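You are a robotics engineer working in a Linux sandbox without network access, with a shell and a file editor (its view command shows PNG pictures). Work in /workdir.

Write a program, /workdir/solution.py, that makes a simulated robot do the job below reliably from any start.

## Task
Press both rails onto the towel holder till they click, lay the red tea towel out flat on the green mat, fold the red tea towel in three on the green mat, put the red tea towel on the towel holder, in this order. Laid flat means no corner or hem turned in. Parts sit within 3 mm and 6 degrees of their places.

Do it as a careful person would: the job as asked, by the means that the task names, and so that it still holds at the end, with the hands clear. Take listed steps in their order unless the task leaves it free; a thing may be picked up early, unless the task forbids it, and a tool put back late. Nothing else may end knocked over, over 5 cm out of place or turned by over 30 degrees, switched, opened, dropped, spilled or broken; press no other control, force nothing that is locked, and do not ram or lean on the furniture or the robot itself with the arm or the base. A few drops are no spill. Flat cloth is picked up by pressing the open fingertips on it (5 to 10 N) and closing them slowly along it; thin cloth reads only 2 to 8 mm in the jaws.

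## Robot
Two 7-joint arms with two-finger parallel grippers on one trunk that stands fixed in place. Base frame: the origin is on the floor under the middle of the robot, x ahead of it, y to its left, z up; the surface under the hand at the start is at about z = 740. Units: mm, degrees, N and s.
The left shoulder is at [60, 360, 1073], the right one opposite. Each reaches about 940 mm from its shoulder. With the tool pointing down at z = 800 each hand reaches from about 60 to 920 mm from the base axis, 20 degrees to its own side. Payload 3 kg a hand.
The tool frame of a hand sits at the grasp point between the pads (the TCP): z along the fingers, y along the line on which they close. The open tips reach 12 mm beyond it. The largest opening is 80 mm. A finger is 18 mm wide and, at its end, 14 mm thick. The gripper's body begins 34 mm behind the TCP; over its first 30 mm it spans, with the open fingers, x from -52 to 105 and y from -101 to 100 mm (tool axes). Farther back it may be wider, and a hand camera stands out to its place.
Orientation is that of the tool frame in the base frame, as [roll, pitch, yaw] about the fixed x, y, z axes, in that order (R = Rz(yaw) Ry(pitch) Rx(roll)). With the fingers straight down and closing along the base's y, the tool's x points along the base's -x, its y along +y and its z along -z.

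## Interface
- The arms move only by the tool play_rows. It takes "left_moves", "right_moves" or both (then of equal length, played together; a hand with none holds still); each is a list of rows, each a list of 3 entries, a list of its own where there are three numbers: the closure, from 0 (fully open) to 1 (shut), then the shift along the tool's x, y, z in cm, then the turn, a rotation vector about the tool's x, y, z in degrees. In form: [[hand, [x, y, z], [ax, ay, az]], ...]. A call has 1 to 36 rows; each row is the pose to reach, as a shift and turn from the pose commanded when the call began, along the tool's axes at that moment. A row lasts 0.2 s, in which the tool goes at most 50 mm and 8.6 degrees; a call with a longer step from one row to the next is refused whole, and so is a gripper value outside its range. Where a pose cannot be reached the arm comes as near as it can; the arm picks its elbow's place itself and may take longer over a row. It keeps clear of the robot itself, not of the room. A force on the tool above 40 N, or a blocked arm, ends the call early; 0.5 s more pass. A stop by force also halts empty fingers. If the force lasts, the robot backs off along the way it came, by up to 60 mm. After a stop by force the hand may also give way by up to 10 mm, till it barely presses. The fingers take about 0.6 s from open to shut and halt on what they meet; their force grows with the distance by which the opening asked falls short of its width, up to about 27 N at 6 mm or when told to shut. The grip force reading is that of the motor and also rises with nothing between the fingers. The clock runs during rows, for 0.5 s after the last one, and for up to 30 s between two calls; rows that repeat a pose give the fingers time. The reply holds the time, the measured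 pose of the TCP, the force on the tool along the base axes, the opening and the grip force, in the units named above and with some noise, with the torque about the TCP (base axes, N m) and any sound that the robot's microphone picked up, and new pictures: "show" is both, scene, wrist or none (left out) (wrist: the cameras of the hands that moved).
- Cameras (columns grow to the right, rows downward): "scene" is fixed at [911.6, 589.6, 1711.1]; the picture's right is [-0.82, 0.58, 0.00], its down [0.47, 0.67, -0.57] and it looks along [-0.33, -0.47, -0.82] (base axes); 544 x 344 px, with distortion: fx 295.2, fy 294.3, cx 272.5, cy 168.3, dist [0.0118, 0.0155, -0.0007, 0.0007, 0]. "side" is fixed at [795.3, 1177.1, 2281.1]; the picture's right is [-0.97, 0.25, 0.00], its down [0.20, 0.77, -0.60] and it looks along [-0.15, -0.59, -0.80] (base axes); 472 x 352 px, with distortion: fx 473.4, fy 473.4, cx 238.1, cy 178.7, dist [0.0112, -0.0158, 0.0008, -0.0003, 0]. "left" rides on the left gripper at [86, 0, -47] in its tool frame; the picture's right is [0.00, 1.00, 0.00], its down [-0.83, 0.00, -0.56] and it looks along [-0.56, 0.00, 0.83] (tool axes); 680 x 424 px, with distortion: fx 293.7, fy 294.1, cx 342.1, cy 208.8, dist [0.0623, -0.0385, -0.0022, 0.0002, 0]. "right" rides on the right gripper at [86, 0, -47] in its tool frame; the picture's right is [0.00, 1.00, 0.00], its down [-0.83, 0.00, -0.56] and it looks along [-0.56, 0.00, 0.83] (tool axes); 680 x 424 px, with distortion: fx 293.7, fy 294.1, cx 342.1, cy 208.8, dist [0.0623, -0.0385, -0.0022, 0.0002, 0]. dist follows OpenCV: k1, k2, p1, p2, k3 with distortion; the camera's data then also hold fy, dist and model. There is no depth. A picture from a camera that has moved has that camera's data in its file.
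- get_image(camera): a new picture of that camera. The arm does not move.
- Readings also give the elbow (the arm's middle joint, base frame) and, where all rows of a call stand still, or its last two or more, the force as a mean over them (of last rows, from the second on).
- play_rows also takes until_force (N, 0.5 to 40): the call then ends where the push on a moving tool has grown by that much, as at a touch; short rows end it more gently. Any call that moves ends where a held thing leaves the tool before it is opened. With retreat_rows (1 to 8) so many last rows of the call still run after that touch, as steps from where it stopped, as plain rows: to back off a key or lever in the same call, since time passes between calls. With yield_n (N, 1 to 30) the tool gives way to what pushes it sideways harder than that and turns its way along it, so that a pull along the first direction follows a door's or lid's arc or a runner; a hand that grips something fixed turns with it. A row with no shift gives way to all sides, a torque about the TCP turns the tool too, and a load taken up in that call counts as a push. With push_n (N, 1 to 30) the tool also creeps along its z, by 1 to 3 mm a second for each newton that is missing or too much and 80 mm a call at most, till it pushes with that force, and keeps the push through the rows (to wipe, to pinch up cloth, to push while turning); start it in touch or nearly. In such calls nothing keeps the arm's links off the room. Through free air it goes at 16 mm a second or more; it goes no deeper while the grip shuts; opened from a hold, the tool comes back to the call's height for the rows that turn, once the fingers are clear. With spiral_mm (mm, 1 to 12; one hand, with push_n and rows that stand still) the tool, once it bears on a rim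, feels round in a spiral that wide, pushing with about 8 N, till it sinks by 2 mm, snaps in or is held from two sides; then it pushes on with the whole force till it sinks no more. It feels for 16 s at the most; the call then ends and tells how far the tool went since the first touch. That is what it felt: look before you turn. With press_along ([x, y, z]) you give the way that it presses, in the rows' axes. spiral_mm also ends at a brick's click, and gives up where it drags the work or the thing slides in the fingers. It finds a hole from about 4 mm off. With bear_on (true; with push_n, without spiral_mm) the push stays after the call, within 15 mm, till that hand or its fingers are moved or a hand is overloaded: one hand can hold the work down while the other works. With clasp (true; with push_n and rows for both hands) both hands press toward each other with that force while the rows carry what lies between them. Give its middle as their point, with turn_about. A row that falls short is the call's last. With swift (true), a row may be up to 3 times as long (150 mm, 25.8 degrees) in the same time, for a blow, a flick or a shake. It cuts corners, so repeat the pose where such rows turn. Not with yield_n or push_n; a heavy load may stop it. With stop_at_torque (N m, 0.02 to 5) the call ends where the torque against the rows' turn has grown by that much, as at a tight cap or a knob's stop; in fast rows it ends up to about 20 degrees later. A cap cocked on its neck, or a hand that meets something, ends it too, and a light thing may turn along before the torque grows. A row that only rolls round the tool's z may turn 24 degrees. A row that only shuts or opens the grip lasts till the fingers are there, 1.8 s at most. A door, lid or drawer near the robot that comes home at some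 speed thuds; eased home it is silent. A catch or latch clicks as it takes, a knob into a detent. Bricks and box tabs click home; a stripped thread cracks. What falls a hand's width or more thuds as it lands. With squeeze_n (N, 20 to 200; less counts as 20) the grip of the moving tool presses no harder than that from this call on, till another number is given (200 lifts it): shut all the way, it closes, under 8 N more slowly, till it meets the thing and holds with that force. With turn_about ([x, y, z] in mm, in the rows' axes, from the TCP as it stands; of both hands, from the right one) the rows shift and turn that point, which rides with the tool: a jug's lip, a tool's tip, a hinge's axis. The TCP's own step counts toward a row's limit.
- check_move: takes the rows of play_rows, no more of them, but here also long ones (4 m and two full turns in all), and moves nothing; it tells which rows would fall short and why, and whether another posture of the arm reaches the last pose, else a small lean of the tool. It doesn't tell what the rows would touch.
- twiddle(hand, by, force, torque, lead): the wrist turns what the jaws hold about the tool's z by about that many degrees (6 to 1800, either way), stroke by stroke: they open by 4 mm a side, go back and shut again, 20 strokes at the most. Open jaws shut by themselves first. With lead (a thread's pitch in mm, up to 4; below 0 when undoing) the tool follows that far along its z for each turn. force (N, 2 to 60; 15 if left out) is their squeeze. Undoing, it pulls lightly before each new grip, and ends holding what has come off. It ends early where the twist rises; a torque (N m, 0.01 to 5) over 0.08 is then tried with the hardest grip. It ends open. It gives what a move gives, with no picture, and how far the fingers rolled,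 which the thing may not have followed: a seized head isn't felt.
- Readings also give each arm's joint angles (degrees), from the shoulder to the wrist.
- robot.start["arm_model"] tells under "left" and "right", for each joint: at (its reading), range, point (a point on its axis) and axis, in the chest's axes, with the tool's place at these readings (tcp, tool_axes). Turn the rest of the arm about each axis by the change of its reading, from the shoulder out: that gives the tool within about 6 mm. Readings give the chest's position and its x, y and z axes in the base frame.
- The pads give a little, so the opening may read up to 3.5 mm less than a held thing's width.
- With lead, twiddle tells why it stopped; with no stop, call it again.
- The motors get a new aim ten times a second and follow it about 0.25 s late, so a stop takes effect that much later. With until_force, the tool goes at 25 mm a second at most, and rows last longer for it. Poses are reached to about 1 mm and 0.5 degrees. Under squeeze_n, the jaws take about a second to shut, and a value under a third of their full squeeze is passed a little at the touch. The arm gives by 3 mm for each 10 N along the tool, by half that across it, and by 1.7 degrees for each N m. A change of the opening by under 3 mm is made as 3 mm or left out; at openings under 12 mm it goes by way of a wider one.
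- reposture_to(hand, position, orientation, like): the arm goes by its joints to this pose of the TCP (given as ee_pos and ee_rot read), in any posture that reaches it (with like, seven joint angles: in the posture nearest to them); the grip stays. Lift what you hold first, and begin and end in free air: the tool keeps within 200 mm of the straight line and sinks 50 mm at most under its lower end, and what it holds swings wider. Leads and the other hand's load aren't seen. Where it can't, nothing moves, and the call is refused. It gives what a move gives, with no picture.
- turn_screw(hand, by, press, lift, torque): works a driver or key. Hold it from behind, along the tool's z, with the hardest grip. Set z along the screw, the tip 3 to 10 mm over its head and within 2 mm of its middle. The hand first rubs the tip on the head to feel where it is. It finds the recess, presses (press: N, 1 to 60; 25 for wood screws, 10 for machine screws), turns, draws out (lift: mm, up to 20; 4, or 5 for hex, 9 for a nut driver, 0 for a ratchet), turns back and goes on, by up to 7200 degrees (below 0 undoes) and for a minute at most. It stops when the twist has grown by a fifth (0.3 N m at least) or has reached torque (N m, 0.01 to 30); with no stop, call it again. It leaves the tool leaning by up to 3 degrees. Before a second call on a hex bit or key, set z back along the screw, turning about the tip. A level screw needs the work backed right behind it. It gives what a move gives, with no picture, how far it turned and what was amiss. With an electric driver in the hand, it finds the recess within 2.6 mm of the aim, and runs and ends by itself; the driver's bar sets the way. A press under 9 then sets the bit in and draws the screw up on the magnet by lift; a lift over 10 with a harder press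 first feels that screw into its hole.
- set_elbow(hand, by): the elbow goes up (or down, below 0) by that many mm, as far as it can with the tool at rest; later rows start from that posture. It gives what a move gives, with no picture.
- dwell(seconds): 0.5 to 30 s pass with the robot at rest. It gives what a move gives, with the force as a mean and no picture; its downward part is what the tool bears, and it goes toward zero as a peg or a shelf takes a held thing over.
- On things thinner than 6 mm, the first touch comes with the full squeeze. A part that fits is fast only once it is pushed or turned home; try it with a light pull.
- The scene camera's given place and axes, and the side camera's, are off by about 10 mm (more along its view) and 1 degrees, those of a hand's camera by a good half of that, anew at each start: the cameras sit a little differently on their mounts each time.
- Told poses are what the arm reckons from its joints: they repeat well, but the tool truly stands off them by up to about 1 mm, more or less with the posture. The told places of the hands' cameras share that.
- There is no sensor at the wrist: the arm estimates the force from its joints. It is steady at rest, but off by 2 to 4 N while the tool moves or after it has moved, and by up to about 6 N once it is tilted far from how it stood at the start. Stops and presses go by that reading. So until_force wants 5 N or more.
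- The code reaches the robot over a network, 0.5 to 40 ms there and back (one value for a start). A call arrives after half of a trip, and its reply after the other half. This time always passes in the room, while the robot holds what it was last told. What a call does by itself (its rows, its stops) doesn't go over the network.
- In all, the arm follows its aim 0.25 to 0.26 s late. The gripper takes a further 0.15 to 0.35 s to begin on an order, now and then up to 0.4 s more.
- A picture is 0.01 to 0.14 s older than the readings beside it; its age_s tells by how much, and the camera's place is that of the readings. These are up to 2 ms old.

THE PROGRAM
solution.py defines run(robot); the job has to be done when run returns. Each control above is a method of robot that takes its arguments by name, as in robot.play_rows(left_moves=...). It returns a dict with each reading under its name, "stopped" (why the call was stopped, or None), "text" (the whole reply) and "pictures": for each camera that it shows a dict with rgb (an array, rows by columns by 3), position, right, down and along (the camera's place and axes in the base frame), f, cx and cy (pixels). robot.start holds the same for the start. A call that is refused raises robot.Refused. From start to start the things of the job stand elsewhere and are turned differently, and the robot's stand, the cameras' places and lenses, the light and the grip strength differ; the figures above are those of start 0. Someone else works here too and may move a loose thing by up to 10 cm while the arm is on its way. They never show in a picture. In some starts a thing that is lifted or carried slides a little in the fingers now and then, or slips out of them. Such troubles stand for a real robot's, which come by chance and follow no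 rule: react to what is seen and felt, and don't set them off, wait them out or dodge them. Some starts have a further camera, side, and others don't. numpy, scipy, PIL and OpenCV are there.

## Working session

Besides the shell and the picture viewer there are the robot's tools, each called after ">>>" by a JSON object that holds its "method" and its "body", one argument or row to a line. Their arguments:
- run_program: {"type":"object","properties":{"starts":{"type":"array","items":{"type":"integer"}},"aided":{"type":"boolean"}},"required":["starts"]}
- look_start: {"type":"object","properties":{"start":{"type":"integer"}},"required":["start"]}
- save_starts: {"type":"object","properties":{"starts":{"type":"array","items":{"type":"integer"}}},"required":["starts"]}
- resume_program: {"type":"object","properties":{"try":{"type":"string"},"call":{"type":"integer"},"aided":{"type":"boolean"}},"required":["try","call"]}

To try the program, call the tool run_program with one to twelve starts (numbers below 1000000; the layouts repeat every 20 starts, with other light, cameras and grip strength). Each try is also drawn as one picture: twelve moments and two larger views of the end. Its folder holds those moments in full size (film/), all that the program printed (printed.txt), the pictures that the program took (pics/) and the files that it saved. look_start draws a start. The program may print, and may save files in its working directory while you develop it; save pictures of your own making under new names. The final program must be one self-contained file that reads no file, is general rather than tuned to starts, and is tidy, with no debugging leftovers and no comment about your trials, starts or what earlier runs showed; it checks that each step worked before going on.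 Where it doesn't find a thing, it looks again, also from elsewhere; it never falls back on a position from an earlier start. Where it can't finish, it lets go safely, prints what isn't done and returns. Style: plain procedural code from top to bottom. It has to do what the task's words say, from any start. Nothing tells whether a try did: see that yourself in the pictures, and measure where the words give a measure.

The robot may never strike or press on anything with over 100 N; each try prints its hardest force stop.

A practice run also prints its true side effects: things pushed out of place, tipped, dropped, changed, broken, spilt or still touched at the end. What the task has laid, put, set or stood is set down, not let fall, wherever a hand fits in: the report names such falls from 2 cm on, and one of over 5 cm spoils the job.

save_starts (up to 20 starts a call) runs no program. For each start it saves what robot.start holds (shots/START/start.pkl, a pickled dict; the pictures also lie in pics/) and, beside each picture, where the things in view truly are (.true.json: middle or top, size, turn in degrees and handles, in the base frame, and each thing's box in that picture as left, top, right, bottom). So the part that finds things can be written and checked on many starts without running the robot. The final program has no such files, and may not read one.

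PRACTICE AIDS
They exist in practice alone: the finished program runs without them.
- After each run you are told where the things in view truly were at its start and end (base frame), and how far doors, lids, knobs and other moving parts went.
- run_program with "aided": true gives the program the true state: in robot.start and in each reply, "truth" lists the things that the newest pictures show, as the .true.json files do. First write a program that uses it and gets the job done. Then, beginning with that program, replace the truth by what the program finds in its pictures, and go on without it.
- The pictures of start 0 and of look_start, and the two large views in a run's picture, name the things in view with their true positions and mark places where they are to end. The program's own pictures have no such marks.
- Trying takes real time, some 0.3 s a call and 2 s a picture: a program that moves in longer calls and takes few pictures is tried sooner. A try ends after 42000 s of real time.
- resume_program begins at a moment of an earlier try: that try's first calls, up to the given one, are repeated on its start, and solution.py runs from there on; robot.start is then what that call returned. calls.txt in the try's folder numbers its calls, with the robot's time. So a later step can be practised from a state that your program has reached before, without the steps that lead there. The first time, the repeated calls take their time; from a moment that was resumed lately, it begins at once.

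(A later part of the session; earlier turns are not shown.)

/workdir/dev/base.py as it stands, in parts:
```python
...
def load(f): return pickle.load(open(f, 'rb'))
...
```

```bash
cd /workdir; for s in 63 65 72 76 78; do grep -h "! call" runs/050_start$s/log.txt | grep -v until_force | grep "stopped" | cut -c1-260 | while read l; do c=$(echo "$l" | grep -o "call [0-9]*" | head -1| cut -d' ' -f2); echo "$s $l"; grep -h "^$((c-1)) r\|^$c r" runs/050_start$s/joints.txt; done; done
```

```text
63 379.0 4031     ! call 173 {'push_n': 8} l [367.1, 252.6, 757.3] F[-1.4, 0.6, -1.1] w43.8 r [368.0, -161.1, 755.9] F[0.9, 0.1, 2.1] w46.1 miss 3 stopped in row 5 (right hand): the force on the tool passed its limit at 53 N (the reading []
172 r [367, -160, 759] yaw -268 tilt 15 q [4, 22, 26, 150, -53, 28, -12] elbow [244, -312, 1339] w 56.0
173 r [368, -161, 756] yaw -268 tilt 14 q [4, 22, 25, 149, -54, 28, -11] elbow [247, -312, 1337] w 46.1
63 405.6 4177     ! call 186 {'push_n': 8} l [526.0, 258.4, 755.7] F[-0.1, 0.3, 1.0] w10.4 r [570.2, -157.6, 754.6] F[-1.2, -0.3, 0.8] w8.8 miss 2 stopped in row 8 (right hand): the held thing left the tool; the commanded pose is now the []
185 r [569, -158, 756] yaw 87 tilt 0 q [-6, 38, 25, 123, -35, 26, -41] elbow [314, -353, 1278] w 56.2
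186 r [570, -158, 755] yaw 87 tilt 0 q [-6, 38, 24, 123, -35, 26, -41] elbow [315, -354, 1277] w 8.8
63 526.2 4945     ! call 245 {'push_n': 8} l [363.3, 245.8, 757.2] F[-1.6, 0.5, 0.9] w43.0 r [372.6, -158.7, 755.4] F[-2.0, -0.1, 0.5] w42.1 miss 2 stopped in row 5 (right hand): the force on the tool passed its limit at 48 N (the reading []
244 r [373, -158, 758] yaw 77 tilt 10 q [18, 20, 11, 152, -37, 19, -13] elbow [230, -288, 1342] w 56.3
245 r [373, -159, 755] yaw 77 tilt 9 q [18, 20, 10, 152, -38, 18, -13] elbow [232, -288, 1341] w 42.1
63 594.7 5359     ! call 278 {'push_n': 8} l [365.1, 249.8, 757.1] F[-0.4, -0.1, -0.6] w56.2 r [368.4, -161.0, 755.6] F[-1.1, 1.0, 0.7] w55.8 miss 2 stopped in row 3 (right hand): the force on the tool passed its limit at 52 N (the reading []
277 r [368, -161, 757] yaw -269 tilt 9 q [16, 20, 12, 152, -46, 18, -18] elbow [231, -293, 1343] w 55.8
278 r [368, -161, 756] yaw -269 tilt 9 q [16, 20, 12, 152, -46, 18, -18] elbow [233, -292, 1342] w 55.8
65 255.0 2531     ! call 117 {'push_n': 8} l [418.4, 156.4, 755.5] F[-0.8, -0.5, 1.3] w45.2 r [414.7, -259.3, 756.4] F[0.7, -0.6, 5.2] w43.6 miss 2 stopped in row 5 (right hand): the force on the tool passed its limit at 57 N (the reading []
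116 r [414, -258, 758] yaw -268 tilt 20 q [10, 20, 6, 150, -56, 26, -22] elbow [240, -319, 1343] w 55.8
117 r [415, -259, 756] yaw -268 tilt 19 q [10, 20, 6, 150, -56, 26, -22] elbow [241, -320, 1342] w 43.6
72 500.7 5010     ! call 206 {'push_n': 8} l [499.6, 200.5, 754.9] F[-1.1, 0.3, 1.0] w2.9 r [602.7, -81.2, 758.8] F[0.4, -2.8, 2.3] w9.6 miss 3 stopped in row 8 (right hand): the held thing left the tool; the commanded pose is now the []
205 r [601, -80, 759] yaw -244 tilt 20 q [17, 42, 14, 107, -47, 43, -50] elbow [314, -261, 1253] w 56.2
206 r [603, -81, 759] yaw -244 tilt 20 q [17, 42, 14, 107, -47, 42, -49] elbow [314, -261, 1253] w 9.6
72 606.0 5708     ! call 247 {'push_n': 8} l [368.8, 251.4, 757.4] F[-0.5, 0.5, 1.4] w2.9 r [357.9, -155.5, 755.5] F[-0.5, -1.0, 3.6] w2.9 miss 2 stopped in row 9 (right hand): the force on the tool passed its limit at 52 N (the reading []
246 r [358, -156, 758] yaw 78 tilt 9 q [9, 20, 20, 152, -45, 20, -6] elbow [237, -305, 1342] w 55.9
247 r [358, -156, 756] yaw 77 tilt 9 q [9, 21, 19, 152, -46, 20, -5] elbow [239, -304, 1341] w 2.9
76 557.7 5038     ! call 230 {'push_n': 8} l [367.6, 106.9, 756.1] F[-0.2, -1.7, 2.2] w55.8 r [362.4, -308.8, 756.6] F[1.0, -0.3, 4.1] w56.2 miss 3 stopped in row 4 (right hand): the force on the tool passed its limit at 64 N (the reading []
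229 r [362, -307, 759] yaw 89 tilt 29 q [0, 17, 15, 156, -67, 36, -10] elbow [229, -338, 1352] w 56.2
230 r [362, -309, 757] yaw 89 tilt 29 q [0, 18, 14, 156, -68, 36, -10] elbow [232, -339, 1350] w 56.2
76 592.5 5218     ! call 246 {'push_n': 7} l [353.2, 60.2, 754.6] F[-0.1, -0.2, 3.7] w60.1 r [355.7, -257.9, 756.1] F[-2.0, -1.5, 1.2] w60.1 miss 17 stopped in row 4 (right hand): the force on the tool passed its limit at 56 N (the reading []
245 r [356, -258, 758] yaw 0 tilt 15 q [2, 16, 14, 160, 2, 19, 14] elbow [224, -334, 1355] w 60.1
246 r [356, -258, 756] yaw 0 tilt 15 q [3, 16, 13, 160, 1, 19, 15] elbow [225, -333, 1354] w 60.1
76 603.9 5261     ! call 252 {'push_n': 7} l [352.7, 59.1, 754.7] F[0.8, -0.5, 3.0] w59.8 r [354.9, -259.4, 756.0] F[-0.7, -0.7, 1.5] w52.9 miss 17 stopped in row 5 (right hand): the force on the tool passed its limit at 56 N (the reading []
251 r [355, -260, 758] yaw 0 tilt 14 q [3, 16, 13, 160, 2, 19, 14] elbow [222, -334, 1355] w 60.5
252 r [355, -259, 756] yaw 0 tilt 14 q [3, 16, 13, 160, 1, 18, 14] elbow [224, -333, 1354] w 52.9
76 616.4 5313     ! call 258 {'push_n': 8} l [383.0, 109.0, 755.6] F[-1.5, -0.1, 2.7] w46.4 r [380.6, -303.9, 757.2] F[1.3, 1.6, 1.0] w46.8 miss 2 stopped in row 5 (right hand): the force on the tool passed its limit at 76 N (the reading []
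257 r [381, -302, 759] yaw 89 tilt 25 q [2, 17, 10, 155, -65, 31, -15] elbow [230, -339, 1351] w 56.5
258 r [381, -304, 757] yaw 89 tilt 24 q [2, 18, 10, 155, -65, 30, -14] elbow [232, -339, 1350] w 46.8
76 616.9 5318     ! call 259 {} l [382.8, 109.1, 755.7] F[-1.6, -0.8, 3.1] w18.7 r [380.7, -304.2, 756.6] F[0.9, -0.6, 2.1] w36.7 miss 13 stopped in row 1 (right hand): the force on the tool passed its limit at 50 N (the reading []
258 r [381, -304, 757] yaw 89 tilt 24 q [2, 18, 10, 155, -65, 30, -14] elbow [232, -339, 1350] w 46.8
259 r [381, -304, 757] yaw 89 tilt 24 q [2, 18, 10, 155, -66, 30, -14] elbow [233, -340, 1349] w 36.7
78 37.9  155     ! call 28 {} r [519.2, -418.7, 823.4] F[1.5, -1.9, -1.3] w0.0 miss 20 stopped in row 5 (right hand): the held thing left the tool; the commanded pose is now the []
27 r [482, -397, 787] yaw 61 tilt 0 q [8, 18, -10, 150, 14, 13, -77] elbow [233, -350, 1350] w 18.1
28 r [519, -419, 823] yaw 61 tilt 0 q [8, 15, -14, 144, 10, 22, -76] elbow [220, -357, 1357] w 0.0
78 102.0  435         ! call 59 {'push_n': 8} l [375.4, 248.0, 756.7] F[-0.2, -1.2, -1.2] w33.8 miss 1 stopped in row 6 (left hand): the force on the tool passed its limit at 58 N (the readings []
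78 186.2 1651     ! call 93 {'push_n': 8} l [409.5, 63.6, 754.3] F[-1.3, -0.7, 1.4] w55.6 r [350.1, -222.3, 756.9] F[1.8, -0.9, 2.0] w55.6 miss 2 stopped in row 4 (right hand): the force on the tool passed its limit at 76 N (the reading []
92 r [350, -222, 758] yaw 63 tilt 15 q [9, 17, 13, 157, -38, 22, -5] elbow [223, -315, 1352] w 55.6
93 r [350, -222, 757] yaw 63 tilt 14 q [9, 17, 12, 157, -39, 22, -4] elbow [225, -315, 1351] w 55.6
78 453.7 4521     ! call 200 {'push_n': 8} l [361.2, 155.2, 756.0] F[-0.2, -0.2, -1.2] w20.5 r [377.2, -205.4, 757.3] F[1.0, -0.5, 0.8] w21.1 miss 1 stopped in row 7 (right hand): the force on the tool passed its limit at 51 N (the reading []
199 r [377, -205, 758] yaw -269 tilt 15 q [-6, 21, 28, 152, -60, 28, -12] elbow [246, -340, 1341] w 55.9
200 r [377, -205, 757] yaw -269 tilt 14 q [-6, 22, 28, 152, -59, 28, -13] elbow [247, -342, 1340] w 21.1
78 544.8 5239     ! call 241 {'push_n': 8} l [489.8, 113.8, 755.0] F[-0.7, 0.8, 0.2] w31.3 r [653.1, -167.8, 756.8] F[0.4, -0.7, 4.9] w31.6 miss 2 stopped in row 6 (right hand): the held thing left the tool; the commanded pose is now the []
240 r [652, -168, 757] yaw -238 tilt 0 q [0, 44, 18, 108, -23, 32, -89] elbow [335, -335, 1248] w 55.6
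241 r [653, -168, 757] yaw -238 tilt 0 q [0, 44, 18, 108, -23, 32, -88] elbow [335, -335, 1248] w 31.6
```

```bash
cd /workdir; python3 - <<'E'
import re,glob,ast,numpy as np,pickle
rows=[]
for d in glob.glob('runs/0[45][05]_*/'):
    try: J={}; 
    except: pass
    try:
        for l in open(d+'joints.txt'):
            m=re.match(r'(\d+) (\w) (\[.*?\]) yaw (-?\d+) tilt (\d+) q (\[.*?\]) elbow (\[.*?\])',l); J[(int(m.group(1)),m.group(2))]=[ast.literal_eval(m.group(k)) for k in (3,4,5,6,7)]
    except FileNotFoundError: continue
    for l in open(d+'log.txt'):
        m=re.search(r"! call (\d+) \{'push_n': (\d+)",l)
        if m:
            c=int(m.group(1))
            for h in 'lr':
                if (c,h) in J and (c-1,h) in J and J[(c,h)][0][0]<450:
                    F=re.search(h+r" \[.*?\] F(\[.*?\])",l)
                    rows.append((h,J[(c-1,h)],int(m.group(2)),'STOP' if 'stopped' in l else '',d[5:],c,F.group(1), (np.array(J[(c,h)][3])-J[(c-1,h)][3]).tolist()))
for r in sorted(rows,key=lambda r:(r[0],r[1][3][5])): print(*r)
s=pickle.load(open('shots/0/start.pkl','rb')); print([ (j['range']) for j in s['arm_model']['right']['joints']] if 'joints' in s['arm_model']['right'] else s['arm_model']['right'])
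E
```

```text
l [[448, 495, 757], -72, 0, [-34, 23, 9, 150, -26, 8, -73], [231, 459, 1333]] 8  045_start52/ 294 [1.4, -2.1, 8.1] [0, -1, 0, 0, 0, 0, 1]
l [[418, 111, 756], -129, 0, [23, 24, 8, 146, -18, 11, -81], [244, 269, 1327]] 8  045_start40/ 60 [-1.1, 1.1, 10.7] [0, 1, 0, 0, 0, -1, 0]
l [[409, 63, 756], -123, 0, [26, 26, 10, 142, -20, 13, -68], [244, 253, 1320]] 8 STOP 050_start78/ 93 [-1.3, -0.7, 1.4] [0, 1, 0, 0, 0, 0, 0]
l [[448, 138, 755], 51, 0, [10, 26, 14, 143, -30, 13, 104], [265, 302, 1321]] 8  045_start52/ 98 [0.0, 1.5, 3.9] [1, 0, -1, 0, 0, -1, 0]
l [[417, 154, 757], -124, 19, [-17, 29, 37, 149, 4, 13, -111], [277, 373, 1317]] 8  045_start52/ 257 [-0.1, 0.2, 8.2] [0, 0, 0, 0, 0, 0, 0]
l [[430, 103, 755], 71, 4, [40, 25, -5, 143, -11, 14, 118], [225, 231, 1323]] 8  045_start50/ 219 [-0.6, 0.1, 8.8] [0, 0, 0, 0, -1, 0, -1]
l [[375, 248, 757], -10, 9, [12, 17, 6, 159, -2, 14, 9], [224, 316, 1352]] 8 STOP 050_start78/ 59 [-0.2, -1.2, -1.2] [1, 0, -1, 0, 0, 0, 1]
l [[371, 245, 755], -25, 9, [14, 17, 4, 159, -9, 14, 2], [224, 312, 1351]] 8 STOP 045_start58/ 59 [0.5, 1.2, 1.4] [1, 0, 0, 0, 0, 0, 0]
l [[359, 47, 755], 3, 4, [25, 25, 16, 145, -14, 14, 58], [238, 251, 1325]] 7  045_start49/ 297 [1.4, -1.1, 7.6] [2, -1, 0, 3, -1, -1, 2]
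l [[412, 157, 756], -108, 15, [-98, -31, 141, 148, 23, 15, -85], [141, 151, 1311]] 8  045_start52/ 269 [-0.2, -1.9, 1.5] [0, 0, 1, 1, 0, 0, 0]
l [[443, 203, 756], 2, 5, [8, 23, 11, 148, -10, 15, 31], [254, 316, 1332]] 8  045_start49/ 96 [1.2, -2.1, 8.4] [0, 0, 0, 0, 0, 0, -1]
l [[396, 224, 758], -60, 9, [23, 18, -2, 154, -22, 16, -18], [225, 294, 1347]] 8  050_start63/ 82 [-2.4, -0.9, 15.2] [0, 1, 0, 0, 0, -1, 0]
l [[417, 24, 756], -38, 0, [31, 29, 10, 136, -18, 16, 18], [245, 234, 1310]] 8  050_start78/ 101 [-0.6, -1.8, 5.7] [0, 0, 0, 0, 0, 0, -1]
l [[361, 155, 757], -89, 9, [24, 19, 6, 153, -40, 16, -20], [222, 278, 1345]] 8 STOP 050_start78/ 200 [-0.2, -0.2, -1.2] [0, 0, 0, 0, 0, 0, 0]
l [[360, 134, 757], 5, 10, [23, 20, 12, 153, 9, 16, 32], [222, 273, 1343]] 7  050_start75/ 162 [-0.2, -3.1, 5.2] [-2, -1, 2, 4, 1, -3, -2]
l [[414, 104, 757], 2, 4, [25, 24, 9, 144, -3, 16, 38], [240, 261, 1327]] 7  050_start65/ 111 [2.4, -0.5, 6.1] [2, -1, -1, 4, 0, -3, 2]
l [[414, 102, 757], 0, 4, [24, 24, 10, 144, -5, 16, 38], [241, 263, 1327]] 7  050_start65/ 138 [2.3, -1.0, 5.0] [2, -1, -1, 4, 0, -3, 2]
l [[419, 153, 756], -89, 9, [35, 23, -5, 147, -22, 17, -38], [226, 252, 1333]] 8  045_start50/ 259 [-0.5, 0.3, 6.6] [0, 0, 0, 0, 0, 0, 0]
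l [[346, 314, 757], -48, 15, [12, 14, -4, 163, -30, 17, -10], [216, 333, 1359]] 8 STOP 045_start44/ 49 [-0.7, 0.0, 0.6] [0, 0, 0, 0, 0, -1, 0]
l [[353, 60, 757], 0, 5, [11, 26, 27, 146, -32, 17, 66], [256, 285, 1323]] 7 STOP 050_start76/ 246 [-0.1, -0.2, 3.7] [0, 1, -1, 0, 0, -1, 1]
l [[353, 59, 757], 0, 5, [10, 27, 27, 146, -32, 17, 67], [258, 286, 1322]] 7 STOP 050_start76/ 252 [0.8, -0.5, 3.0] [1, 0, 0, 0, -1, 0, 0]
l [[401, 260, 758], -73, 14, [67, 25, -38, 155, 18, 17, -61], [182, 202, 1332]] 8  050_start72/ 161 [-1.5, 0.2, 8.2] [-1, 0, 1, 0, 0, -1, -1]
l [[435, 367, 756], -8, 9, [3, 20, -3, 152, -1, 18, -8], [245, 355, 1342]] 8 STOP 045_start44/ 53 [-2.5, -0.3, 5.0] [0, 0, 0, 0, 0, 0, 0]
l [[391, 196, 756], -72, 9, [-104, -27, 143, 152, 36, 18, -67], [155, 176, 1326]] 8  045_start44/ 276 [1.5, 0.3, 9.2] [0, 0, 0, 0, 1, -1, 0]
l [[430, 401, 758], -14, 10, [-2, 19, -4, 152, -6, 18, -14], [242, 371, 1344]] 8  050_start63/ 50 [1.3, -0.3, 8.1] [0, 1, 0, 0, 0, -1, 0]
l [[442, 365, 757], -23, 9, [11, 20, -10, 151, 0, 18, -22], [246, 337, 1341]] 8  050_start76/ 48 [-0.3, -0.3, 6.5] [0, 1, 0, 0, 0, 0, 0]
l [[410, 405, 759], -48, 15, [6, 18, -12, 154, -28, 18, -27], [237, 359, 1348]] 8  050_start71/ 47 [-3.2, 0.3, 8.3] [0, 1, 0, 0, 1, 0, 0]
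l [[404, 65, 757], -2, 5, [28, 26, 10, 141, -5, 18, 39], [239, 248, 1322]] 7  050_start71/ 100 [-1.1, 0.8, 5.0] [6, -3, 1, 8, 0, -6, 7]
l [[325, -74, 756], -2, 0, [44, 31, 12, 132, -20, 18, 70], [216, 188, 1303]] 8  050_start75/ 168 [0.1, -1.7, 6.8] [0, 0, 0, 0, 0, 0, 1]
l [[435, 231, 756], -65, 9, [16, 22, 1, 148, -26, 18, -23], [244, 304, 1337]] 8  045_start58/ 138 [0.3, -0.8, 10.7] [0, 0, 1, 0, 1, 0, 0]
l [[431, 426, 758], -13, 10, [-5, 20, -5, 152, -7, 18, -16], [242, 382, 1343]] 8  045_start49/ 84 [2.0, 0.6, 8.3] [0, 0, 0, 0, 0, 0, 0]
l [[398, -17, 755], 60, 0, [40, 30, 7, 133, -12, 18, 117], [230, 206, 1305]] 8  045_start49/ 120 [0.4, 1.0, 7.7] [0, 0, 0, 0, 1, -1, 0]
l [[373, -78, 756], -1, 4, [42, 33, 10, 127, -30, 19, 77], [231, 189, 1292]] 8  045_start53/ 112 [-1.8, 2.1, 7.8] [0, 1, 0, 0, 0, 0, 0]
l [[445, 361, 756], -24, 9, [3, 20, -3, 150, -9, 19, -15], [248, 355, 1340]] 8  045_start50/ 50 [-1.3, -2.3, 10.8] [0, 1, 0, 0, 0, 0, 0]
l [[391, -133, 756], 1, 9, [64, 38, -7, 118, -12, 19, 71], [184, 133, 1272]] 8  045_start50/ 291 [-1.6, -1.4, 8.7] [0, 0, 0, 1, -1, 0, 0]
l [[419, 108, 756], -208, 5, [15, 26, 16, 142, -22, 19, -158], [256, 285, 1323]] 8  045_start40/ 247 [1.8, 1.3, 7.9] [-1, 0, 0, 0, 0, 0, 0]
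l [[446, 191, 755], -102, 10, [11, 24, 9, 144, -46, 19, -38], [256, 308, 1329]] 8  045_start40/ 325 [-1.8, 0.0, 8.4] [0, 0, 0, 0, 0, -1, 0]
l [[445, 389, 756], -66, 15, [-1, 21, -4, 149, -42, 19, -30], [249, 368, 1339]] 8  045_start44/ 89 [-1.7, 0.7, 10.7] [0, 0, 0, 0, 0, 0, -1]
l [[363, 180, 757], -79, 14, [-96, -26, 140, 154, 24, 19, -58], [134, 171, 1329]] 8  045_start44/ 286 [-2.7, -0.4, 17.0] [0, 0, 0, 0, 0, -1, -1]
l [[409, 27, 757], 7, 4, [34, 28, 8, 136, -1, 19, 50], [237, 228, 1314]] 7  050_start76/ 101 [-0.1, -1.8, 4.8] [2, -5, 2, 12, 1, -7, 2]
l [[436, 14, 756], -84, 0, [24, 32, 15, 132, -24, 19, -24], [264, 245, 1301]] 8  050_start76/ 158 [0.1, 0.3, 8.7] [0, 0, 0, 0, 0, 0, 0]
l [[446, 113, 756], -65, 5, [37, 26, -4, 140, -4, 19, -28], [233, 236, 1321]] 8  050_start72/ 95 [-0.9, 0.9, 7.7] [0, 0, 0, 0, 1, -1, 0]
l [[435, 86, 755], -56, 0, [2, 31, 26, 138, -45, 19, 13], [284, 315, 1306]] 8  045_start52/ 325 [0.9, -1.1, 6.0] [1, 0, 0, 0, 0, 0, 0]
l [[386, 168, 757], -26, 9, [16, 20, 11, 151, -12, 20, 13], [234, 293, 1341]] 8  045_start53/ 365 [1.2, 1.6, 7.6] [0, 0, 1, 0, 0, -1, -1]
l [[429, 182, 755], -95, 9, [10, 23, 12, 146, -46, 20, -30], [253, 308, 1332]] 8  045_start40/ 293 [-0.3, 0.6, 1.6] [0, 0, 0, 0, 1, 0, 0]
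l [[446, 407, 756], -17, 10, [-15, 21, 6, 149, -20, 20, -8], [246, 401, 1338]] 8  045_start44/ 125 [-1.0, -0.3, 8.3] [0, 0, 0, 0, 0, 0, 0]
l [[424, -120, 756], -1, 15, [47, 39, 4, 116, -44, 20, 90], [233, 163, 1268]] 8  045_start42/ 192 [-1.1, 0.4, 6.7] [0, 0, 0, 0, 0, 0, 0]
l [[429, 221, 758], -6, 9, [14, 21, 6, 148, 1, 20, 12], [243, 307, 1338]] 7  050_start63/ 199 [1.6, -0.6, 2.8] [4, -5, 4, 14, 3, -8, 5]
l [[429, 229, 757], -7, 9, [10, 21, 8, 149, -3, 20, 13], [245, 315, 1338]] 7  050_start63/ 239 [2.9, -0.3, 2.3] [6, -5, 4, 12, 3, -8, 7]
l [[418, 156, 757], -90, 10, [19, 23, 8, 146, -37, 20, -28], [243, 284, 1333]] 8 STOP 050_start65/ 117 [-0.8, -0.5, 1.3] [0, 0, 0, 0, 0, 0, 0]
l [[416, 153, 757], -93, 10, [18, 23, 9, 146, -39, 20, -29], [243, 286, 1333]] 8  050_start65/ 144 [1.5, 0.0, 6.3] [0, 0, 0, 0, -1, 0, 0]
l [[327, 95, 756], 4, 14, [22, 21, 19, 151, 11, 20, 34], [224, 266, 1339]] 7  045_start58/ 171 [0.0, -0.3, 2.7] [-1, -2, 3, 5, 3, -4, 0]
l [[429, 78, 755], -3, 5, [17, 28, 16, 138, -16, 20, 43], [261, 273, 1315]] 7  045_start49/ 209 [1.9, 0.7, 4.5] [10, -4, 0, 11, 0, -8, 11]
l [[501, 215, 755], 2, 5, [14, 27, 3, 138, 1, 20, 19], [268, 302, 1318]] 7  045_start47/ 261 [3.5, -0.4, 5.1] [5, -6, 1, 13, 1, -8, 4]
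l [[462, 104, 755], -2, 4, [35, 28, -2, 136, 10, 21, 22], [241, 235, 1314]] 7  045_start50/ 253 [2.0, 0.9, 2.1] [4, -5, 2, 11, 2, -7, 3]
l [[350, 142, 756], 2, 14, [17, 20, 16, 152, 8, 21, 27], [229, 285, 1342]] 7  045_start40/ 344 [1.4, 0.4, 6.9] [-1, -1, 2, 4, 2, -3, 0]
l [[445, 64, 755], 79, 0, [-108, -33, 152, 134, 45, 21, 85], [169, 150, 1298]] 8  045_start44/ 251 [0.2, 2.5, 7.8] [0, 0, 0, 0, 0, 0, 0]
l [[432, 212, 758], -3, 10, [14, 22, 6, 147, 2, 21, 15], [245, 305, 1337]] 7  050_start63/ 167 [2.8, 0.2, 3.9] [3, -6, 5, 14, 3, -9, 4]
l [[430, 215, 758], -5, 10, [10, 22, 10, 148, -3, 21, 16], [247, 315, 1337]] 7  050_start63/ 272 [1.2, 0.4, 6.4] [4, -6, 3, 14, 2, -9, 5]
l [[410, 49, 757], 4, 5, [10, 30, 26, 137, -27, 21, 64], [274, 286, 1308]] 7  050_start76/ 224 [-0.9, -0.8, 4.7] [5, -4, -2, 11, -2, -7, 7]
l [[429, 65, 756], -9, 5, [19, 28, 16, 137, -16, 21, 39], [261, 267, 1313]] 7 STOP 045_start49/ 234 [-0.2, -0.3, 1.2] [0, 0, 0, 0, 0, 0, 0]
l [[486, 129, 755], -8, 4, [36, 29, -7, 134, 14, 22, 9], [245, 235, 1311]] 7  045_start50/ 285 [0.9, 1.9, 6.5] [7, -7, 4, 15, 2, -8, 7]
l [[383, 70, 757], -90, 4, [-94, -31, 145, 142, 44, 22, -78], [122, 143, 1309]] 8  045_start44/ 301 [-1.5, -0.3, 8.1] [1, 0, 0, 0, 0, -1, 1]
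l [[417, -39, 757], -16, 0, [66, 34, -15, 127, 22, 22, 16], [178, 149, 1292]] 8  050_start72/ 129 [-1.1, -0.4, 7.9] [-1, 0, 1, 0, 0, -1, -1]
l [[282, -124, 756], 0, 0, [47, 34, 16, 127, -24, 22, 82], [209, 169, 1291]] 8  045_start58/ 177 [-0.4, 2.6, 8.2] [0, 0, -1, 0, 0, -1, 0]
l [[446, 285, 758], -49, 9, [-11, 22, 18, 148, -39, 23, -6], [254, 373, 1335]] 8  045_start44/ 137 [0.7, 1.6, 8.3] [-1, 0, 0, 0, 1, -1, -1]
l [[479, 87, 755], 5, 5, [22, 30, 9, 132, -4, 23, 39], [267, 262, 1306]] 7  045_start42/ 186 [2.1, 0.3, 6.8] [1, -3, 0, 8, 0, -5, 1]
l [[428, -122, 756], -2, 14, [41, 40, 10, 115, -50, 23, 92], [249, 174, 1264]] 8  045_start59/ 125 [-1.3, -0.5, 7.8] [0, 0, 0, -1, 1, 0, 0]
l [[416, -133, 758], 2, 15, [48, 39, 6, 114, -44, 23, 94], [231, 159, 1265]] 8  050_start65/ 163 [-0.6, -0.6, 8.2] [0, 1, 0, 0, 0, 0, 0]
l [[363, 99, 755], -95, 10, [16, 24, 20, 146, -47, 23, -16], [243, 278, 1331]] 8 STOP 045_start49/ 215 [-2.3, 1.3, 0.6] [0, 0, 0, 0, 0, 0, 0]
l [[395, 427, 758], -72, 24, [4, 18, -12, 154, -60, 24, -22], [237, 364, 1348]] 8  045_start53/ 51 [-0.6, 2.4, 9.7] [1, 0, 0, 0, 0, 0, 1]
l [[443, 117, 756], 3, 9, [20, 27, 10, 138, 2, 24, 31], [256, 272, 1319]] 7  045_start53/ 105 [1.0, 0.0, 6.8] [-2, -5, 1, 12, 2, -6, -2]
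l [[444, 122, 756], 5, 10, [14, 27, 15, 139, -3, 24, 36], [263, 288, 1318]] 7  045_start53/ 165 [1.6, 0.3, 5.7] [-2, -5, 1, 11, 1, -7, -2]
l [[436, 100, 756], -55, 4, [4, 30, 26, 138, -39, 24, 8], [278, 310, 1311]] 8  045_start50/ 207 [-1.5, 0.2, 8.2] [0, 0, 0, 0, 1, 1, -1]
l [[446, 476, 756], -28, 9, [-143, -32, 138, 146, 42, 24, -70], [269, 270, 1307]] 8  045_start52/ 357 [1.3, -2.4, 3.9] [0, 0, 0, 0, 1, 0, -1]
l [[447, 496, 756], -20, 5, [-144, -34, 137, 144, 56, 24, -78], [276, 274, 1302]] 8  045_start52/ 380 [0.7, -1.2, 7.0] [-1, 0, 1, 0, 0, 0, 0]
l [[492, 78, 755], 2, 4, [17, 32, 14, 129, -11, 24, 42], [280, 272, 1297]] 7  045_start59/ 119 [3.2, 0.3, 6.1] [1, -5, -1, 10, -1, -6, 2]
l [[366, 246, 758], -89, 19, [12, 17, 8, 156, -56, 25, -15], [224, 314, 1352]] 8  050_start63/ 207 [-0.6, 0.3, 2.4] [0, 0, 0, 0, -1, 0, 0]
l [[395, 205, 758], 0, 14, [-10, 23, 28, 150, -15, 25, 31], [253, 354, 1336]] 7  050_start72/ 260 [-0.2, -0.2, 4.1] [1, -4, 1, 8, 1, -6, 2]
l [[420, 201, 756], -91, 15, [7, 22, 14, 146, -51, 26, -22], [250, 315, 1335]] 8 STOP 045_start53/ 172 [1.4, 2.4, 1.5] [0, 0, 1, 0, 0, 0, 0]
l [[429, 189, 756], -87, 9, [-9, 26, 28, 145, -56, 26, -17], [268, 354, 1325]] 8  045_start53/ 261 [-1.0, 2.9, 9.1] [0, 0, 0, -1, 0, 0, 0]
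l [[530, 109, 756], 0, 4, [22, 33, 6, 125, -2, 26, 28], [280, 264, 1294]] 7  045_start42/ 140 [0.8, 0.6, 6.0] [4, -7, 0, 15, 0, -8, 5]
l [[366, 252, 758], -87, 20, [11, 17, 8, 156, -56, 26, -14], [225, 317, 1352]] 8 STOP 050_start63/ 173 [-1.4, 0.6, -1.1] [-1, 0, 0, 0, 0, -1, -1]
l [[363, 245, 759], -88, 20, [9, 17, 11, 156, -57, 26, -13], [225, 318, 1352]] 8 STOP 050_start63/ 245 [-1.6, 0.5, 0.9] [-1, 0, 0, 0, 1, 0, -1]
l [[331, -174, 756], 0, 4, [54, 39, 9, 115, -23, 26, 80], [205, 141, 1267]] 8  050_start76/ 107 [-1.9, -0.4, 8.0] [0, 0, -1, -1, 0, 0, 0]
l [[356, 6, 756], -84, 5, [-85, -34, 143, 136, 44, 26, -63], [90, 123, 1296]] 8  045_start52/ 198 [-1.8, -1.2, 8.1] [-1, 0, 1, 1, 0, 0, -1]
l [[364, 250, 758], -89, 20, [6, 17, 13, 156, -60, 27, -13], [227, 324, 1351]] 8 STOP 050_start63/ 278 [-0.4, -0.1, -0.6] [0, 0, 0, 0, 1, 0, -1]
l [[334, -180, 757], 0, 5, [53, 40, 10, 113, -24, 27, 83], [209, 141, 1264]] 8  050_start71/ 106 [-2.2, -0.2, 7.9] [0, 0, 0, 0, 0, -1, 0]
l [[324, -180, 755], -2, 5, [46, 41, 17, 114, -34, 28, 86], [227, 151, 1260]] 8  045_start49/ 303 [1.5, 1.7, 8.5] [0, 0, 0, -1, 0, 0, 0]
l [[408, 87, 756], 0, 14, [23, 26, 12, 138, 6, 29, 28], [249, 260, 1320]] 7  045_start58/ 151 [0.6, -0.4, 0.7] [2, -7, 7, 18, 6, -11, 4]
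l [[368, 106, 758], -91, 10, [-2, 28, 36, 145, -57, 30, -6], [268, 321, 1322]] 8 STOP 050_start76/ 230 [-0.2, -1.7, 2.2] [0, 0, -1, 0, 0, 0, 0]
l [[411, 369, 757], -84, 30, [15, 20, -10, 152, -62, 30, -19], [241, 327, 1343]] 8  045_start49/ 48 [-0.1, 0.4, 10.1] [0, 0, 0, -1, 0, 0, -1]
l [[383, 109, 757], -92, 10, [-6, 29, 37, 143, -59, 31, -8], [276, 331, 1316]] 8 STOP 050_start76/ 258 [-1.5, -0.1, 2.7] [1, 1, 0, 0, 0, 0, 0]
l [[433, -108, 756], -85, 0, [78, 43, -25, 112, 33, 32, -55], [152, 103, 1253]] 8  050_start72/ 174 [-0.2, -0.7, 7.7] [-1, 0, 0, 0, 0, -1, 0]
l [[370, 251, 759], -88, 20, [-12, 20, 29, 154, -64, 32, -10], [239, 357, 1346]] 8 STOP 050_start72/ 247 [-0.5, 0.5, 1.4] [0, 0, 0, 0, -1, -1, 0]
l [[436, 415, 756], -31, 9, [-62, 31, 45, 147, -62, 33, 8], [213, 521, 1313]] 8 STOP 045_start44/ 201 [-2.5, -1.1, 2.9] [0, 1, 0, -1, 0, 0, -1]
l [[406, 473, 759], -84, 19, [17, 23, -33, 149, 68, 34, -164], [254, 348, 1336]] 8  050_start72/ 48 [0.0, 0.1, 8.7] [-1, 1, 1, 0, 1, 0, -1]
l [[369, -99, 758], -102, 0, [13, 44, 40, 120, -53, 34, -11], [307, 247, 1254]] 8  045_start59/ 164 [-0.2, 0.1, 7.6] [1, 0, -1, 0, 0, 0, 0]
l [[398, 481, 756], -83, 18, [20, 25, -36, 150, 71, 35, -166], [258, 341, 1332]] 8 STOP 045_start52/ 48 [-0.1, -1.0, 3.9] [0, 0, -1, 0, -1, 0, 1]
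l [[419, -141, 755], -129, 0, [24, 47, 31, 108, -39, 36, -50], [300, 208, 1235]] 8  045_start59/ 221 [-1.1, 0.4, 8.1] [0, 1, -1, -1, 0, 0, 0]
l [[395, 171, 757], -78, 9, [-30, 35, 51, 146, -69, 38, 3], [287, 419, 1300]] 8  045_start44/ 326 [-3.4, -0.9, 7.8] [0, 0, 0, 0, 1, 0, 0]
l [[350, 94, 756], -100, 9, [-17, 37, 51, 144, -72, 39, -3], [298, 366, 1296]] 8  045_start44/ 341 [-1.0, -0.2, 6.9] [0, 0, 0, 0, 0, 0, 0]
r [[362, -332, 801], 61, 0, [11, 3, -4, 172, 5, 4, -60], [160, -347, 1384]] 22  045_start58/ 19 [-4.7, -0.6, 21.5] [-3, 4, 4, -1, 4, -3, -2]
r [[425, -291, 789], 75, 0, [12, 12, -1, 160, 2, 8, -66], [205, -330, 1364]] 22  045_start53/ 34 [-2.6, 0.0, 21.7] [0, 1, 0, 0, 0, 0, 0]
r [[411, -259, 800], 40, 0, [13, 9, 3, 161, -1, 10, -24], [188, -327, 1372]] 22  045_start40/ 31 [-5.8, -3.4, 22.6] [1, 3, -1, 0, -1, -3, 1]
r [[444, -365, 802], -269, 0, [-6, 11, 4, 158, -3, 12, -90], [199, -368, 1368]] 22  045_start42/ 19 [-7.6, 1.8, 23.8] [1, 3, -1, -1, -1, -3, 1]
r [[448, -414, 799], -1, 0, [-8, 12, 0, 157, 2, 12, -8], [204, -380, 1366]] 22  050_start76/ 31 [-6.0, 0.7, 20.5] [0, 2, 0, -1, 0, -3, 0]
r [[443, -516, 788], -3, 0, [-14, 16, -7, 152, 8, 12, -24], [219, -408, 1354]] 22  050_start75/ 19 [-6.2, 5.7, 21.7] [0, 0, 1, 0, 1, -1, -1]
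r [[446, -198, 756], 76, 4, [51, 25, -21, 147, 23, 14, -68], [212, -221, 1326]] 8  045_start53/ 92 [0.7, -0.2, 7.9] [-1, 0, 0, 0, 0, 0, 0]
r [[387, -187, 755], 71, 9, [60, 22, -24, 154, 13, 15, -48], [184, -215, 1338]] 8 STOP 045_start52/ 141 [-0.6, -0.2, 5.6] [-1, 0, 0, 0, 0, 0, -1]
r [[442, -614, 788], -1, 0, [-25, 20, -7, 144, 9, 16, -38], [225, -447, 1341]] 22  050_start76/ 19 [-3.5, 0.0, 19.3] [0, 1, 0, 0, 0, 0, 0]
r [[409, -208, 756], -267, 15, [41, 21, -16, 151, -30, 17, -37], [216, -253, 1340]] 8 STOP 045_start53/ 172 [0.4, -0.3, 1.8] [0, 0, 0, 0, 0, 0, -1]
r [[409, 62, 756], 2, 4, [47, 33, 2, 127, -16, 17, 62], [222, -179, 1292]] 8  045_start53/ 186 [0.8, -0.7, 8.1] [1, 1, 0, 0, 0, -1, 0]
r [[436, -196, 756], 82, 9, [31, 22, -7, 147, -20, 17, -39], [234, -268, 1334]] 8  045_start53/ 261 [0.7, -0.8, 0.6] [-1, 0, 0, 0, 0, 0, 0]
r [[370, -168, 756], 1, 10, [30, 19, 2, 154, 16, 17, 15], [215, -266, 1345]] 7  045_start40/ 344 [0.0, -1.7, 4.3] [2, -2, 3, 4, 2, -3, 1]
r [[391, -131, 757], 60, 5, [9, 24, 19, 148, -37, 17, 3], [250, -302, 1332]] 8  050_start72/ 82 [0.3, -0.5, 8.1] [0, 0, 0, 0, -1, -1, 0]
r [[442, -180, 755], -259, 10, [20, 24, 3, 145, -39, 18, -40], [248, -288, 1330]] 8  045_start44/ 276 [0.8, -1.4, 8.0] [0, -1, 0, 0, -1, 0, 0]
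r [[368, -161, 757], -269, 9, [16, 20, 12, 152, -46, 18, -18], [231, -293, 1343]] 8 STOP 050_start63/ 278 [-1.1, 1.0, 0.7] [0, 0, 0, 0, 0, 0, 0]
r [[448, -154, 757], 54, 4, [20, 24, 6, 143, -17, 18, -12], [250, -282, 1327]] 8  050_start75/ 92 [0.9, -0.1, 6.1] [0, 1, 0, 0, 0, -1, 0]
r [[410, -213, 757], 0, 9, [11, 20, 10, 151, 0, 18, 20], [239, -312, 1342]] 7  050_start65/ 138 [2.9, -1.6, 6.0] [1, -1, 0, 4, 1, -3, 2]
r [[403, -216, 756], 60, 9, [14, 20, 6, 152, -28, 18, -13], [237, -307, 1342]] 8  045_start49/ 265 [-1.7, 0.9, 8.1] [0, 0, 0, 0, -1, -1, 1]
r [[373, -158, 758], 77, 10, [18, 20, 11, 152, -37, 19, -13], [230, -288, 1342]] 8 STOP 050_start63/ 245 [-2.0, -0.1, 0.5] [0, 0, -1, 0, -1, -1, 0]
r [[356, -258, 758], 0, 15, [2, 16, 14, 160, 2, 19, 14], [224, -334, 1355]] 7 STOP 050_start76/ 246 [-2.0, -1.5, 1.2] [1, 0, -1, 0, -1, 0, 1]
r [[355, -260, 758], 0, 14, [3, 16, 13, 160, 2, 19, 14], [222, -334, 1355]] 7 STOP 050_start76/ 252 [-0.7, -0.7, 1.5] [0, 0, 0, 0, -1, -1, 0]
r [[389, -123, 758], 0, 9, [11, 23, 20, 147, -9, 19, 39], [248, -295, 1332]] 7  050_start72/ 260 [-0.1, 1.0, 4.8] [3, -2, 1, 7, 1, -4, 3]
r [[393, -173, 757], 5, 10, [11, 21, 15, 151, -6, 19, 26], [240, -304, 1340]] 7  050_start75/ 162 [0.8, -0.5, 9.2] [4, -3, 2, 8, 1, -6, 5]
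r [[441, -188, 755], -8, 10, [9, 24, 13, 145, 0, 20, 30], [256, -312, 1329]] 7  045_start50/ 285 [0.2, 2.7, 5.9] [-2, -4, 0, 8, 0, -5, -2]
r [[513, -231, 755], 6, 4, [18, 27, -2, 137, 5, 20, 6], [268, -294, 1316]] 7  045_start42/ 186 [2.4, -0.1, 6.4] [4, -5, 2, 13, 1, -8, 4]
r [[392, -85, 757], -7, 10, [19, 25, 17, 143, -1, 20, 43], [246, -270, 1326]] 7  050_start63/ 239 [-0.3, 3.2, 4.3] [-2, -3, 1, 9, 1, -5, -1]
r [[394, -100, 757], -5, 10, [16, 25, 18, 144, -4, 20, 42], [249, -281, 1327]] 7  050_start63/ 272 [0.5, 2.0, 2.3] [0, -4, 2, 9, 1, -6, 1]
r [[358, -156, 758], 78, 9, [9, 20, 20, 152, -45, 20, -6], [237, -305, 1342]] 8 STOP 050_start72/ 247 [-0.5, -1.0, 3.6] [0, 1, -1, 0, -1, 0, 1]
r [[426, -98, 757], 52, 5, [19, 26, 13, 140, -23, 20, 1], [253, -273, 1322]] 8  050_start65/ 85 [-3.7, -2.6, 19.0] [0, 1, 0, 0, -1, -1, 0]
r [[379, -248, 756], -8, 15, [4, 18, 12, 156, 8, 20, 18], [233, -330, 1348]] 7 STOP 045_start49/ 234 [-2.2, 0.5, 1.7] [0, 0, 0, 0, -1, 0, 0]
r [[439, -213, 756], -265, 19, [49, 24, -23, 146, -26, 21, -42], [215, -230, 1330]] 8  045_start40/ 293 [-1.2, 1.5, 3.6] [0, 0, 0, 0, 0, 0, 0]
r [[364, -317, 758], 53, 15, [-7, 16, 11, 160, -44, 21, -6], [224, -364, 1355]] 8  050_start77/ 170 [-0.5, 1.1, 10.4] [0, 0, 0, 0, -1, -1, 0]
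r [[430, -215, 757], 2, 10, [9, 22, 10, 148, -2, 21, 18], [247, -315, 1337]] 7  050_start65/ 111 [4.2, -1.6, 4.0] [2, -3, 1, 7, 1, -5, 2]
r [[374, -266, 756], 3, 15, [1, 18, 12, 157, -4, 21, 13], [232, -339, 1350]] 7  045_start49/ 297 [3.6, 2.2, 5.1] [1, -3, 2, 7, 2, -5, 1]
r [[448, -214, 756], -2, 10, [4, 24, 13, 144, -6, 22, 25], [259, -326, 1330]] 7  045_start50/ 253 [-2.0, 1.2, 10.7] [2, -4, 2, 10, 1, -6, 2]
r [[526, -209, 756], 0, 4, [22, 29, -4, 134, 9, 22, 11], [269, -279, 1310]] 7  045_start42/ 140 [1.4, 0.1, 5.0] [3, -7, 2, 15, 1, -8, 1]
r [[408, -101, 758], -3, 10, [8, 27, 24, 142, -13, 22, 46], [264, -299, 1321]] 7  050_start63/ 167 [0.5, 0.6, 3.9] [2, -4, 0, 10, 0, -7, 3]
r [[390, -94, 758], -6, 9, [0, 28, 30, 144, -23, 22, 58], [270, -316, 1319]] 7  050_start63/ 199 [1.3, 3.2, 7.2] [1, -4, 0, 8, -1, -6, 1]
r [[350, -222, 758], 63, 15, [9, 17, 13, 157, -38, 22, -5], [223, -315, 1352]] 8 STOP 050_start78/ 93 [1.8, -0.9, 2.0] [0, 0, -1, 0, -1, 0, 1]
r [[396, 29, 756], -265, 0, [22, 34, 22, 130, -35, 22, -20], [269, -241, 1294]] 8  050_start78/ 262 [-0.3, 0.8, 7.6] [0, 0, 1, 0, 0, 0, -1]
r [[504, -228, 755], 2, 5, [-11, 29, 22, 138, -27, 22, 32], [283, -371, 1311]] 7  045_start59/ 119 [2.6, -0.4, 7.6] [5, -5, -1, 10, -2, -7, 8]
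r [[427, -205, 757], -252, 20, [27, 22, -3, 146, -55, 23, -30], [235, -277, 1336]] 8  045_start44/ 326 [0.4, 0.1, 8.8] [-1, 0, 0, 0, 0, 0, 0]
r [[441, -164, 756], -263, 20, [76, 32, -38, 142, 7, 23, -63], [165, -156, 1305]] 8  045_start52/ 154 [-0.4, 0.1, 2.2] [0, 0, 0, 0, 0, 0, 1]
r [[392, -255, 758], -2, 15, [20, 18, -2, 153, 16, 23, 6], [227, -302, 1348]] 7  050_start71/ 100 [0.9, 1.5, 3.8] [-1, -3, 2, 8, 2, -5, -2]
r [[447, -211, 757], -270, 19, [42, 24, -17, 144, -28, 24, -38], [226, -244, 1329]] 8  045_start40/ 325 [-1.5, 0.7, 8.3] [0, 0, 0, 0, 0, 0, 1]
r [[369, -165, 758], -269, 15, [18, 20, 12, 151, -45, 24, -17], [229, -287, 1343]] 8  050_start63/ 207 [-0.2, 0.6, 2.3] [0, 0, 0, 0, -1, 0, 1]
r [[432, 70, 756], -254, 0, [50, 36, 0, 121, 0, 24, -56], [223, -169, 1281]] 8  045_start52/ 106 [-0.3, -2.0, 7.9] [-1, 0, 0, -1, 0, 0, 0]
r [[414, -241, 756], -3, 15, [8, 21, 9, 149, 4, 25, 16], [245, -323, 1340]] 7  045_start49/ 209 [1.1, 1.1, 0.9] [-3, -6, 2, 13, 3, -8, -3]
r [[407, 24, 757], 73, 0, [12, 37, 31, 128, -45, 26, 6], [291, -267, 1284]] 8  050_start76/ 185 [-0.9, -1.6, 7.8] [0, 0, -1, 0, 0, -1, -1]
r [[433, -152, 756], -269, 20, [74, 31, -36, 141, 6, 26, -56], [167, -160, 1308]] 8  045_start52/ 169 [-0.7, 2.5, 7.7] [0, 0, 0, 0, -1, -1, 1]
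r [[414, -258, 758], -268, 20, [10, 20, 6, 150, -56, 26, -22], [240, -319, 1343]] 8 STOP 050_start65/ 117 [0.7, -0.6, 5.2] [0, 0, 0, 0, 0, 0, 0]
r [[415, -255, 759], -266, 20, [11, 20, 6, 150, -56, 26, -23], [239, -317, 1343]] 8  050_start65/ 144 [1.2, -1.7, 8.4] [0, 0, -1, 0, -1, 0, 0]
r [[514, -98, 755], 2, 5, [29, 32, 0, 127, 5, 26, 23], [267, -243, 1297]] 7  045_start47/ 261 [1.9, -1.0, 5.3] [3, -7, 2, 15, 1, -9, 3]
r [[420, -257, 756], -267, 19, [7, 21, 9, 149, -57, 27, -22], [245, -324, 1340]] 8  045_start50/ 259 [-0.3, 0.0, 8.7] [0, 0, 0, 0, 0, 0, 0]
r [[438, -269, 758], 5, 14, [1, 22, 10, 146, -5, 27, 11], [252, -341, 1337]] 7  050_start76/ 224 [0.7, -1.3, 4.3] [2, -7, 3, 18, 3, -11, 3]
r [[354, -220, 756], 4, 19, [12, 18, 11, 154, 6, 27, 12], [228, -310, 1348]] 7  045_start58/ 171 [1.3, -0.2, 1.6] [1, -4, 6, 10, 6, -6, 1]
r [[441, 96, 756], 77, 0, [44, 38, 6, 115, -7, 27, -23], [242, -173, 1269]] 8  045_start47/ 299 [-1.8, -0.8, 7.0] [0, 1, 0, 0, 0, -1, 0]
r [[461, -197, 755], 3, 9, [52, 28, -25, 140, 34, 28, -8], [221, -214, 1317]] 7  045_start53/ 105 [2.7, -1.7, 1.9] [6, -6, 4, 9, 3, -6, 6]
r [[367, -160, 759], -268, 15, [4, 22, 26, 150, -53, 28, -12], [244, -312, 1339]] 8 STOP 050_start63/ 173 [0.9, 0.1, 2.1] [0, 0, -1, -1, -1, 0, 1]
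r [[377, -205, 758], -269, 15, [-6, 21, 28, 152, -60, 28, -12], [246, -340, 1341]] 8 STOP 050_start78/ 200 [1.0, -0.5, 0.8] [0, 1, 0, 0, 1, 0, -1]
r [[430, 72, 756], -264, 0, [21, 40, 26, 119, -36, 29, -21], [291, -234, 1267]] 8  050_start78/ 109 [0.6, 0.5, 7.7] [0, 0, 0, 0, 0, 0, 0]
r [[444, 66, 756], 77, 0, [22, 40, 24, 118, -33, 29, -7], [290, -232, 1267]] 8  050_start77/ 129 [-1.8, 0.6, 7.9] [-1, 0, 0, 0, 0, 0, -1]
r [[441, 84, 756], 77, 0, [26, 40, 21, 116, -29, 29, -8], [282, -216, 1265]] 8  050_start77/ 276 [-1.5, -1.8, 7.6] [1, 0, 0, 0, -1, -1, 0]
r [[469, -194, 755], 5, 9, [54, 30, -28, 138, 36, 30, -10], [219, -204, 1312]] 7  045_start53/ 165 [3.0, -1.3, 2.3] [7, -7, 5, 11, 3, -8, 6]
r [[455, -283, 758], 7, 15, [-10, 24, 18, 143, -14, 30, 13], [262, -370, 1330]] 7  050_start76/ 101 [1.2, 0.0, 5.8] [4, -8, 2, 20, 1, -13, 6]
r [[419, -294, 757], 84, 20, [-9, 21, 19, 149, -60, 30, -18], [248, -362, 1340]] 8  045_start49/ 147 [-0.6, -0.4, 8.7] [0, 0, 0, 0, 1, 0, 0]
r [[381, -302, 759], 89, 25, [2, 17, 10, 155, -65, 31, -15], [230, -339, 1351]] 8 STOP 050_start76/ 258 [1.3, 1.6, 1.0] [0, 1, 0, 0, 0, -1, 1]
r [[408, 140, 757], 84, 0, [30, 44, 24, 110, -31, 32, -8], [278, -193, 1249]] 8  050_start63/ 111 [-0.7, 1.7, 8.1] [0, 0, 0, 0, 0, 0, 0]
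r [[402, -219, 756], 0, 20, [16, 21, 5, 146, 11, 32, 11], [242, -302, 1338]] 7  045_start58/ 151 [0.9, 0.2, 0.0] [1, -7, 9, 17, 10, -11, 0]
r [[447, 95, 756], -267, 0, [19, 44, 29, 112, -38, 33, -18], [304, -232, 1248]] 8  050_start77/ 193 [-0.3, -0.2, 7.1] [1, 0, 0, 0, -1, 0, 0]
r [[435, 130, 757], -246, 0, [24, 46, 28, 108, -36, 35, -38], [298, -211, 1239]] 8  050_start63/ 103 [-1.3, 2.8, 8.1] [0, 0, 0, 0, -1, 0, 0]
r [[432, -191, 759], 79, 20, [9, 24, 16, 141, -43, 35, -16], [256, -305, 1328]] 8  050_start72/ 221 [-2.0, 0.0, 10.0] [0, 1, 0, 0, 0, 0, 0]
r [[370, -312, 756], -269, 29, [6, 18, 9, 156, -67, 35, -11], [232, -331, 1349]] 8 STOP 045_start49/ 215 [-0.4, 0.9, -0.3] [0, 0, 0, 0, 0, 0, 0]
r [[362, -307, 759], 89, 29, [0, 17, 15, 156, -67, 36, -10], [229, -338, 1352]] 8 STOP 050_start76/ 230 [1.0, -0.3, 4.1] [0, 1, -1, 0, -1, 0, 0]
r [[394, 123, 756], -230, 0, [16, 47, 38, 113, -49, 37, -43], [312, -234, 1239]] 8  050_start78/ 174 [2.0, 1.2, 8.1] [1, 1, -1, 0, -1, -1, 1]
{'at': [9.92, -0.53, 4.29, 123.11, 0.05, 57.41, 14.14], 'range': [[-164.0, 164.0], [-99.0, 99.0], [-164.0, 164.0], [6.0, 174.0], [-164.0, 164.0], [-33.0, 179.0], [-209.0, 119.0]], 'point': [[60.0, -360.0, 0.0], [60.0, -360.0, 0.0], [57.1, -360.5, 316.0], [137.1, -340.3, 316.8], [493.9, -250.1, 179.5], [493.9, -250.1, 179.5], [579.2, -228.5, 72.6]], 'axis': [[0.0, 0.0, 1.0], [-0.1722, 0.9851, 0.0], [-0.0092, -0.0016, 1.0], [-0.2453, 0.9694, -0.0007], [0.817, 0.2064, -0.5384], [-0.2449, 0.9696, 0.0], [0.0003, 0.0001, -1.0]], 'slides': [False, False, False, False, False, False, False], 'tcp': [579.3, -228.5, -27.4], 'tool_axes': [[-1.0, -0.0007, -0.0003], [-0.0007, 1.0, 0.0001], [0.0003, 0.0001, -1.0]]}
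```

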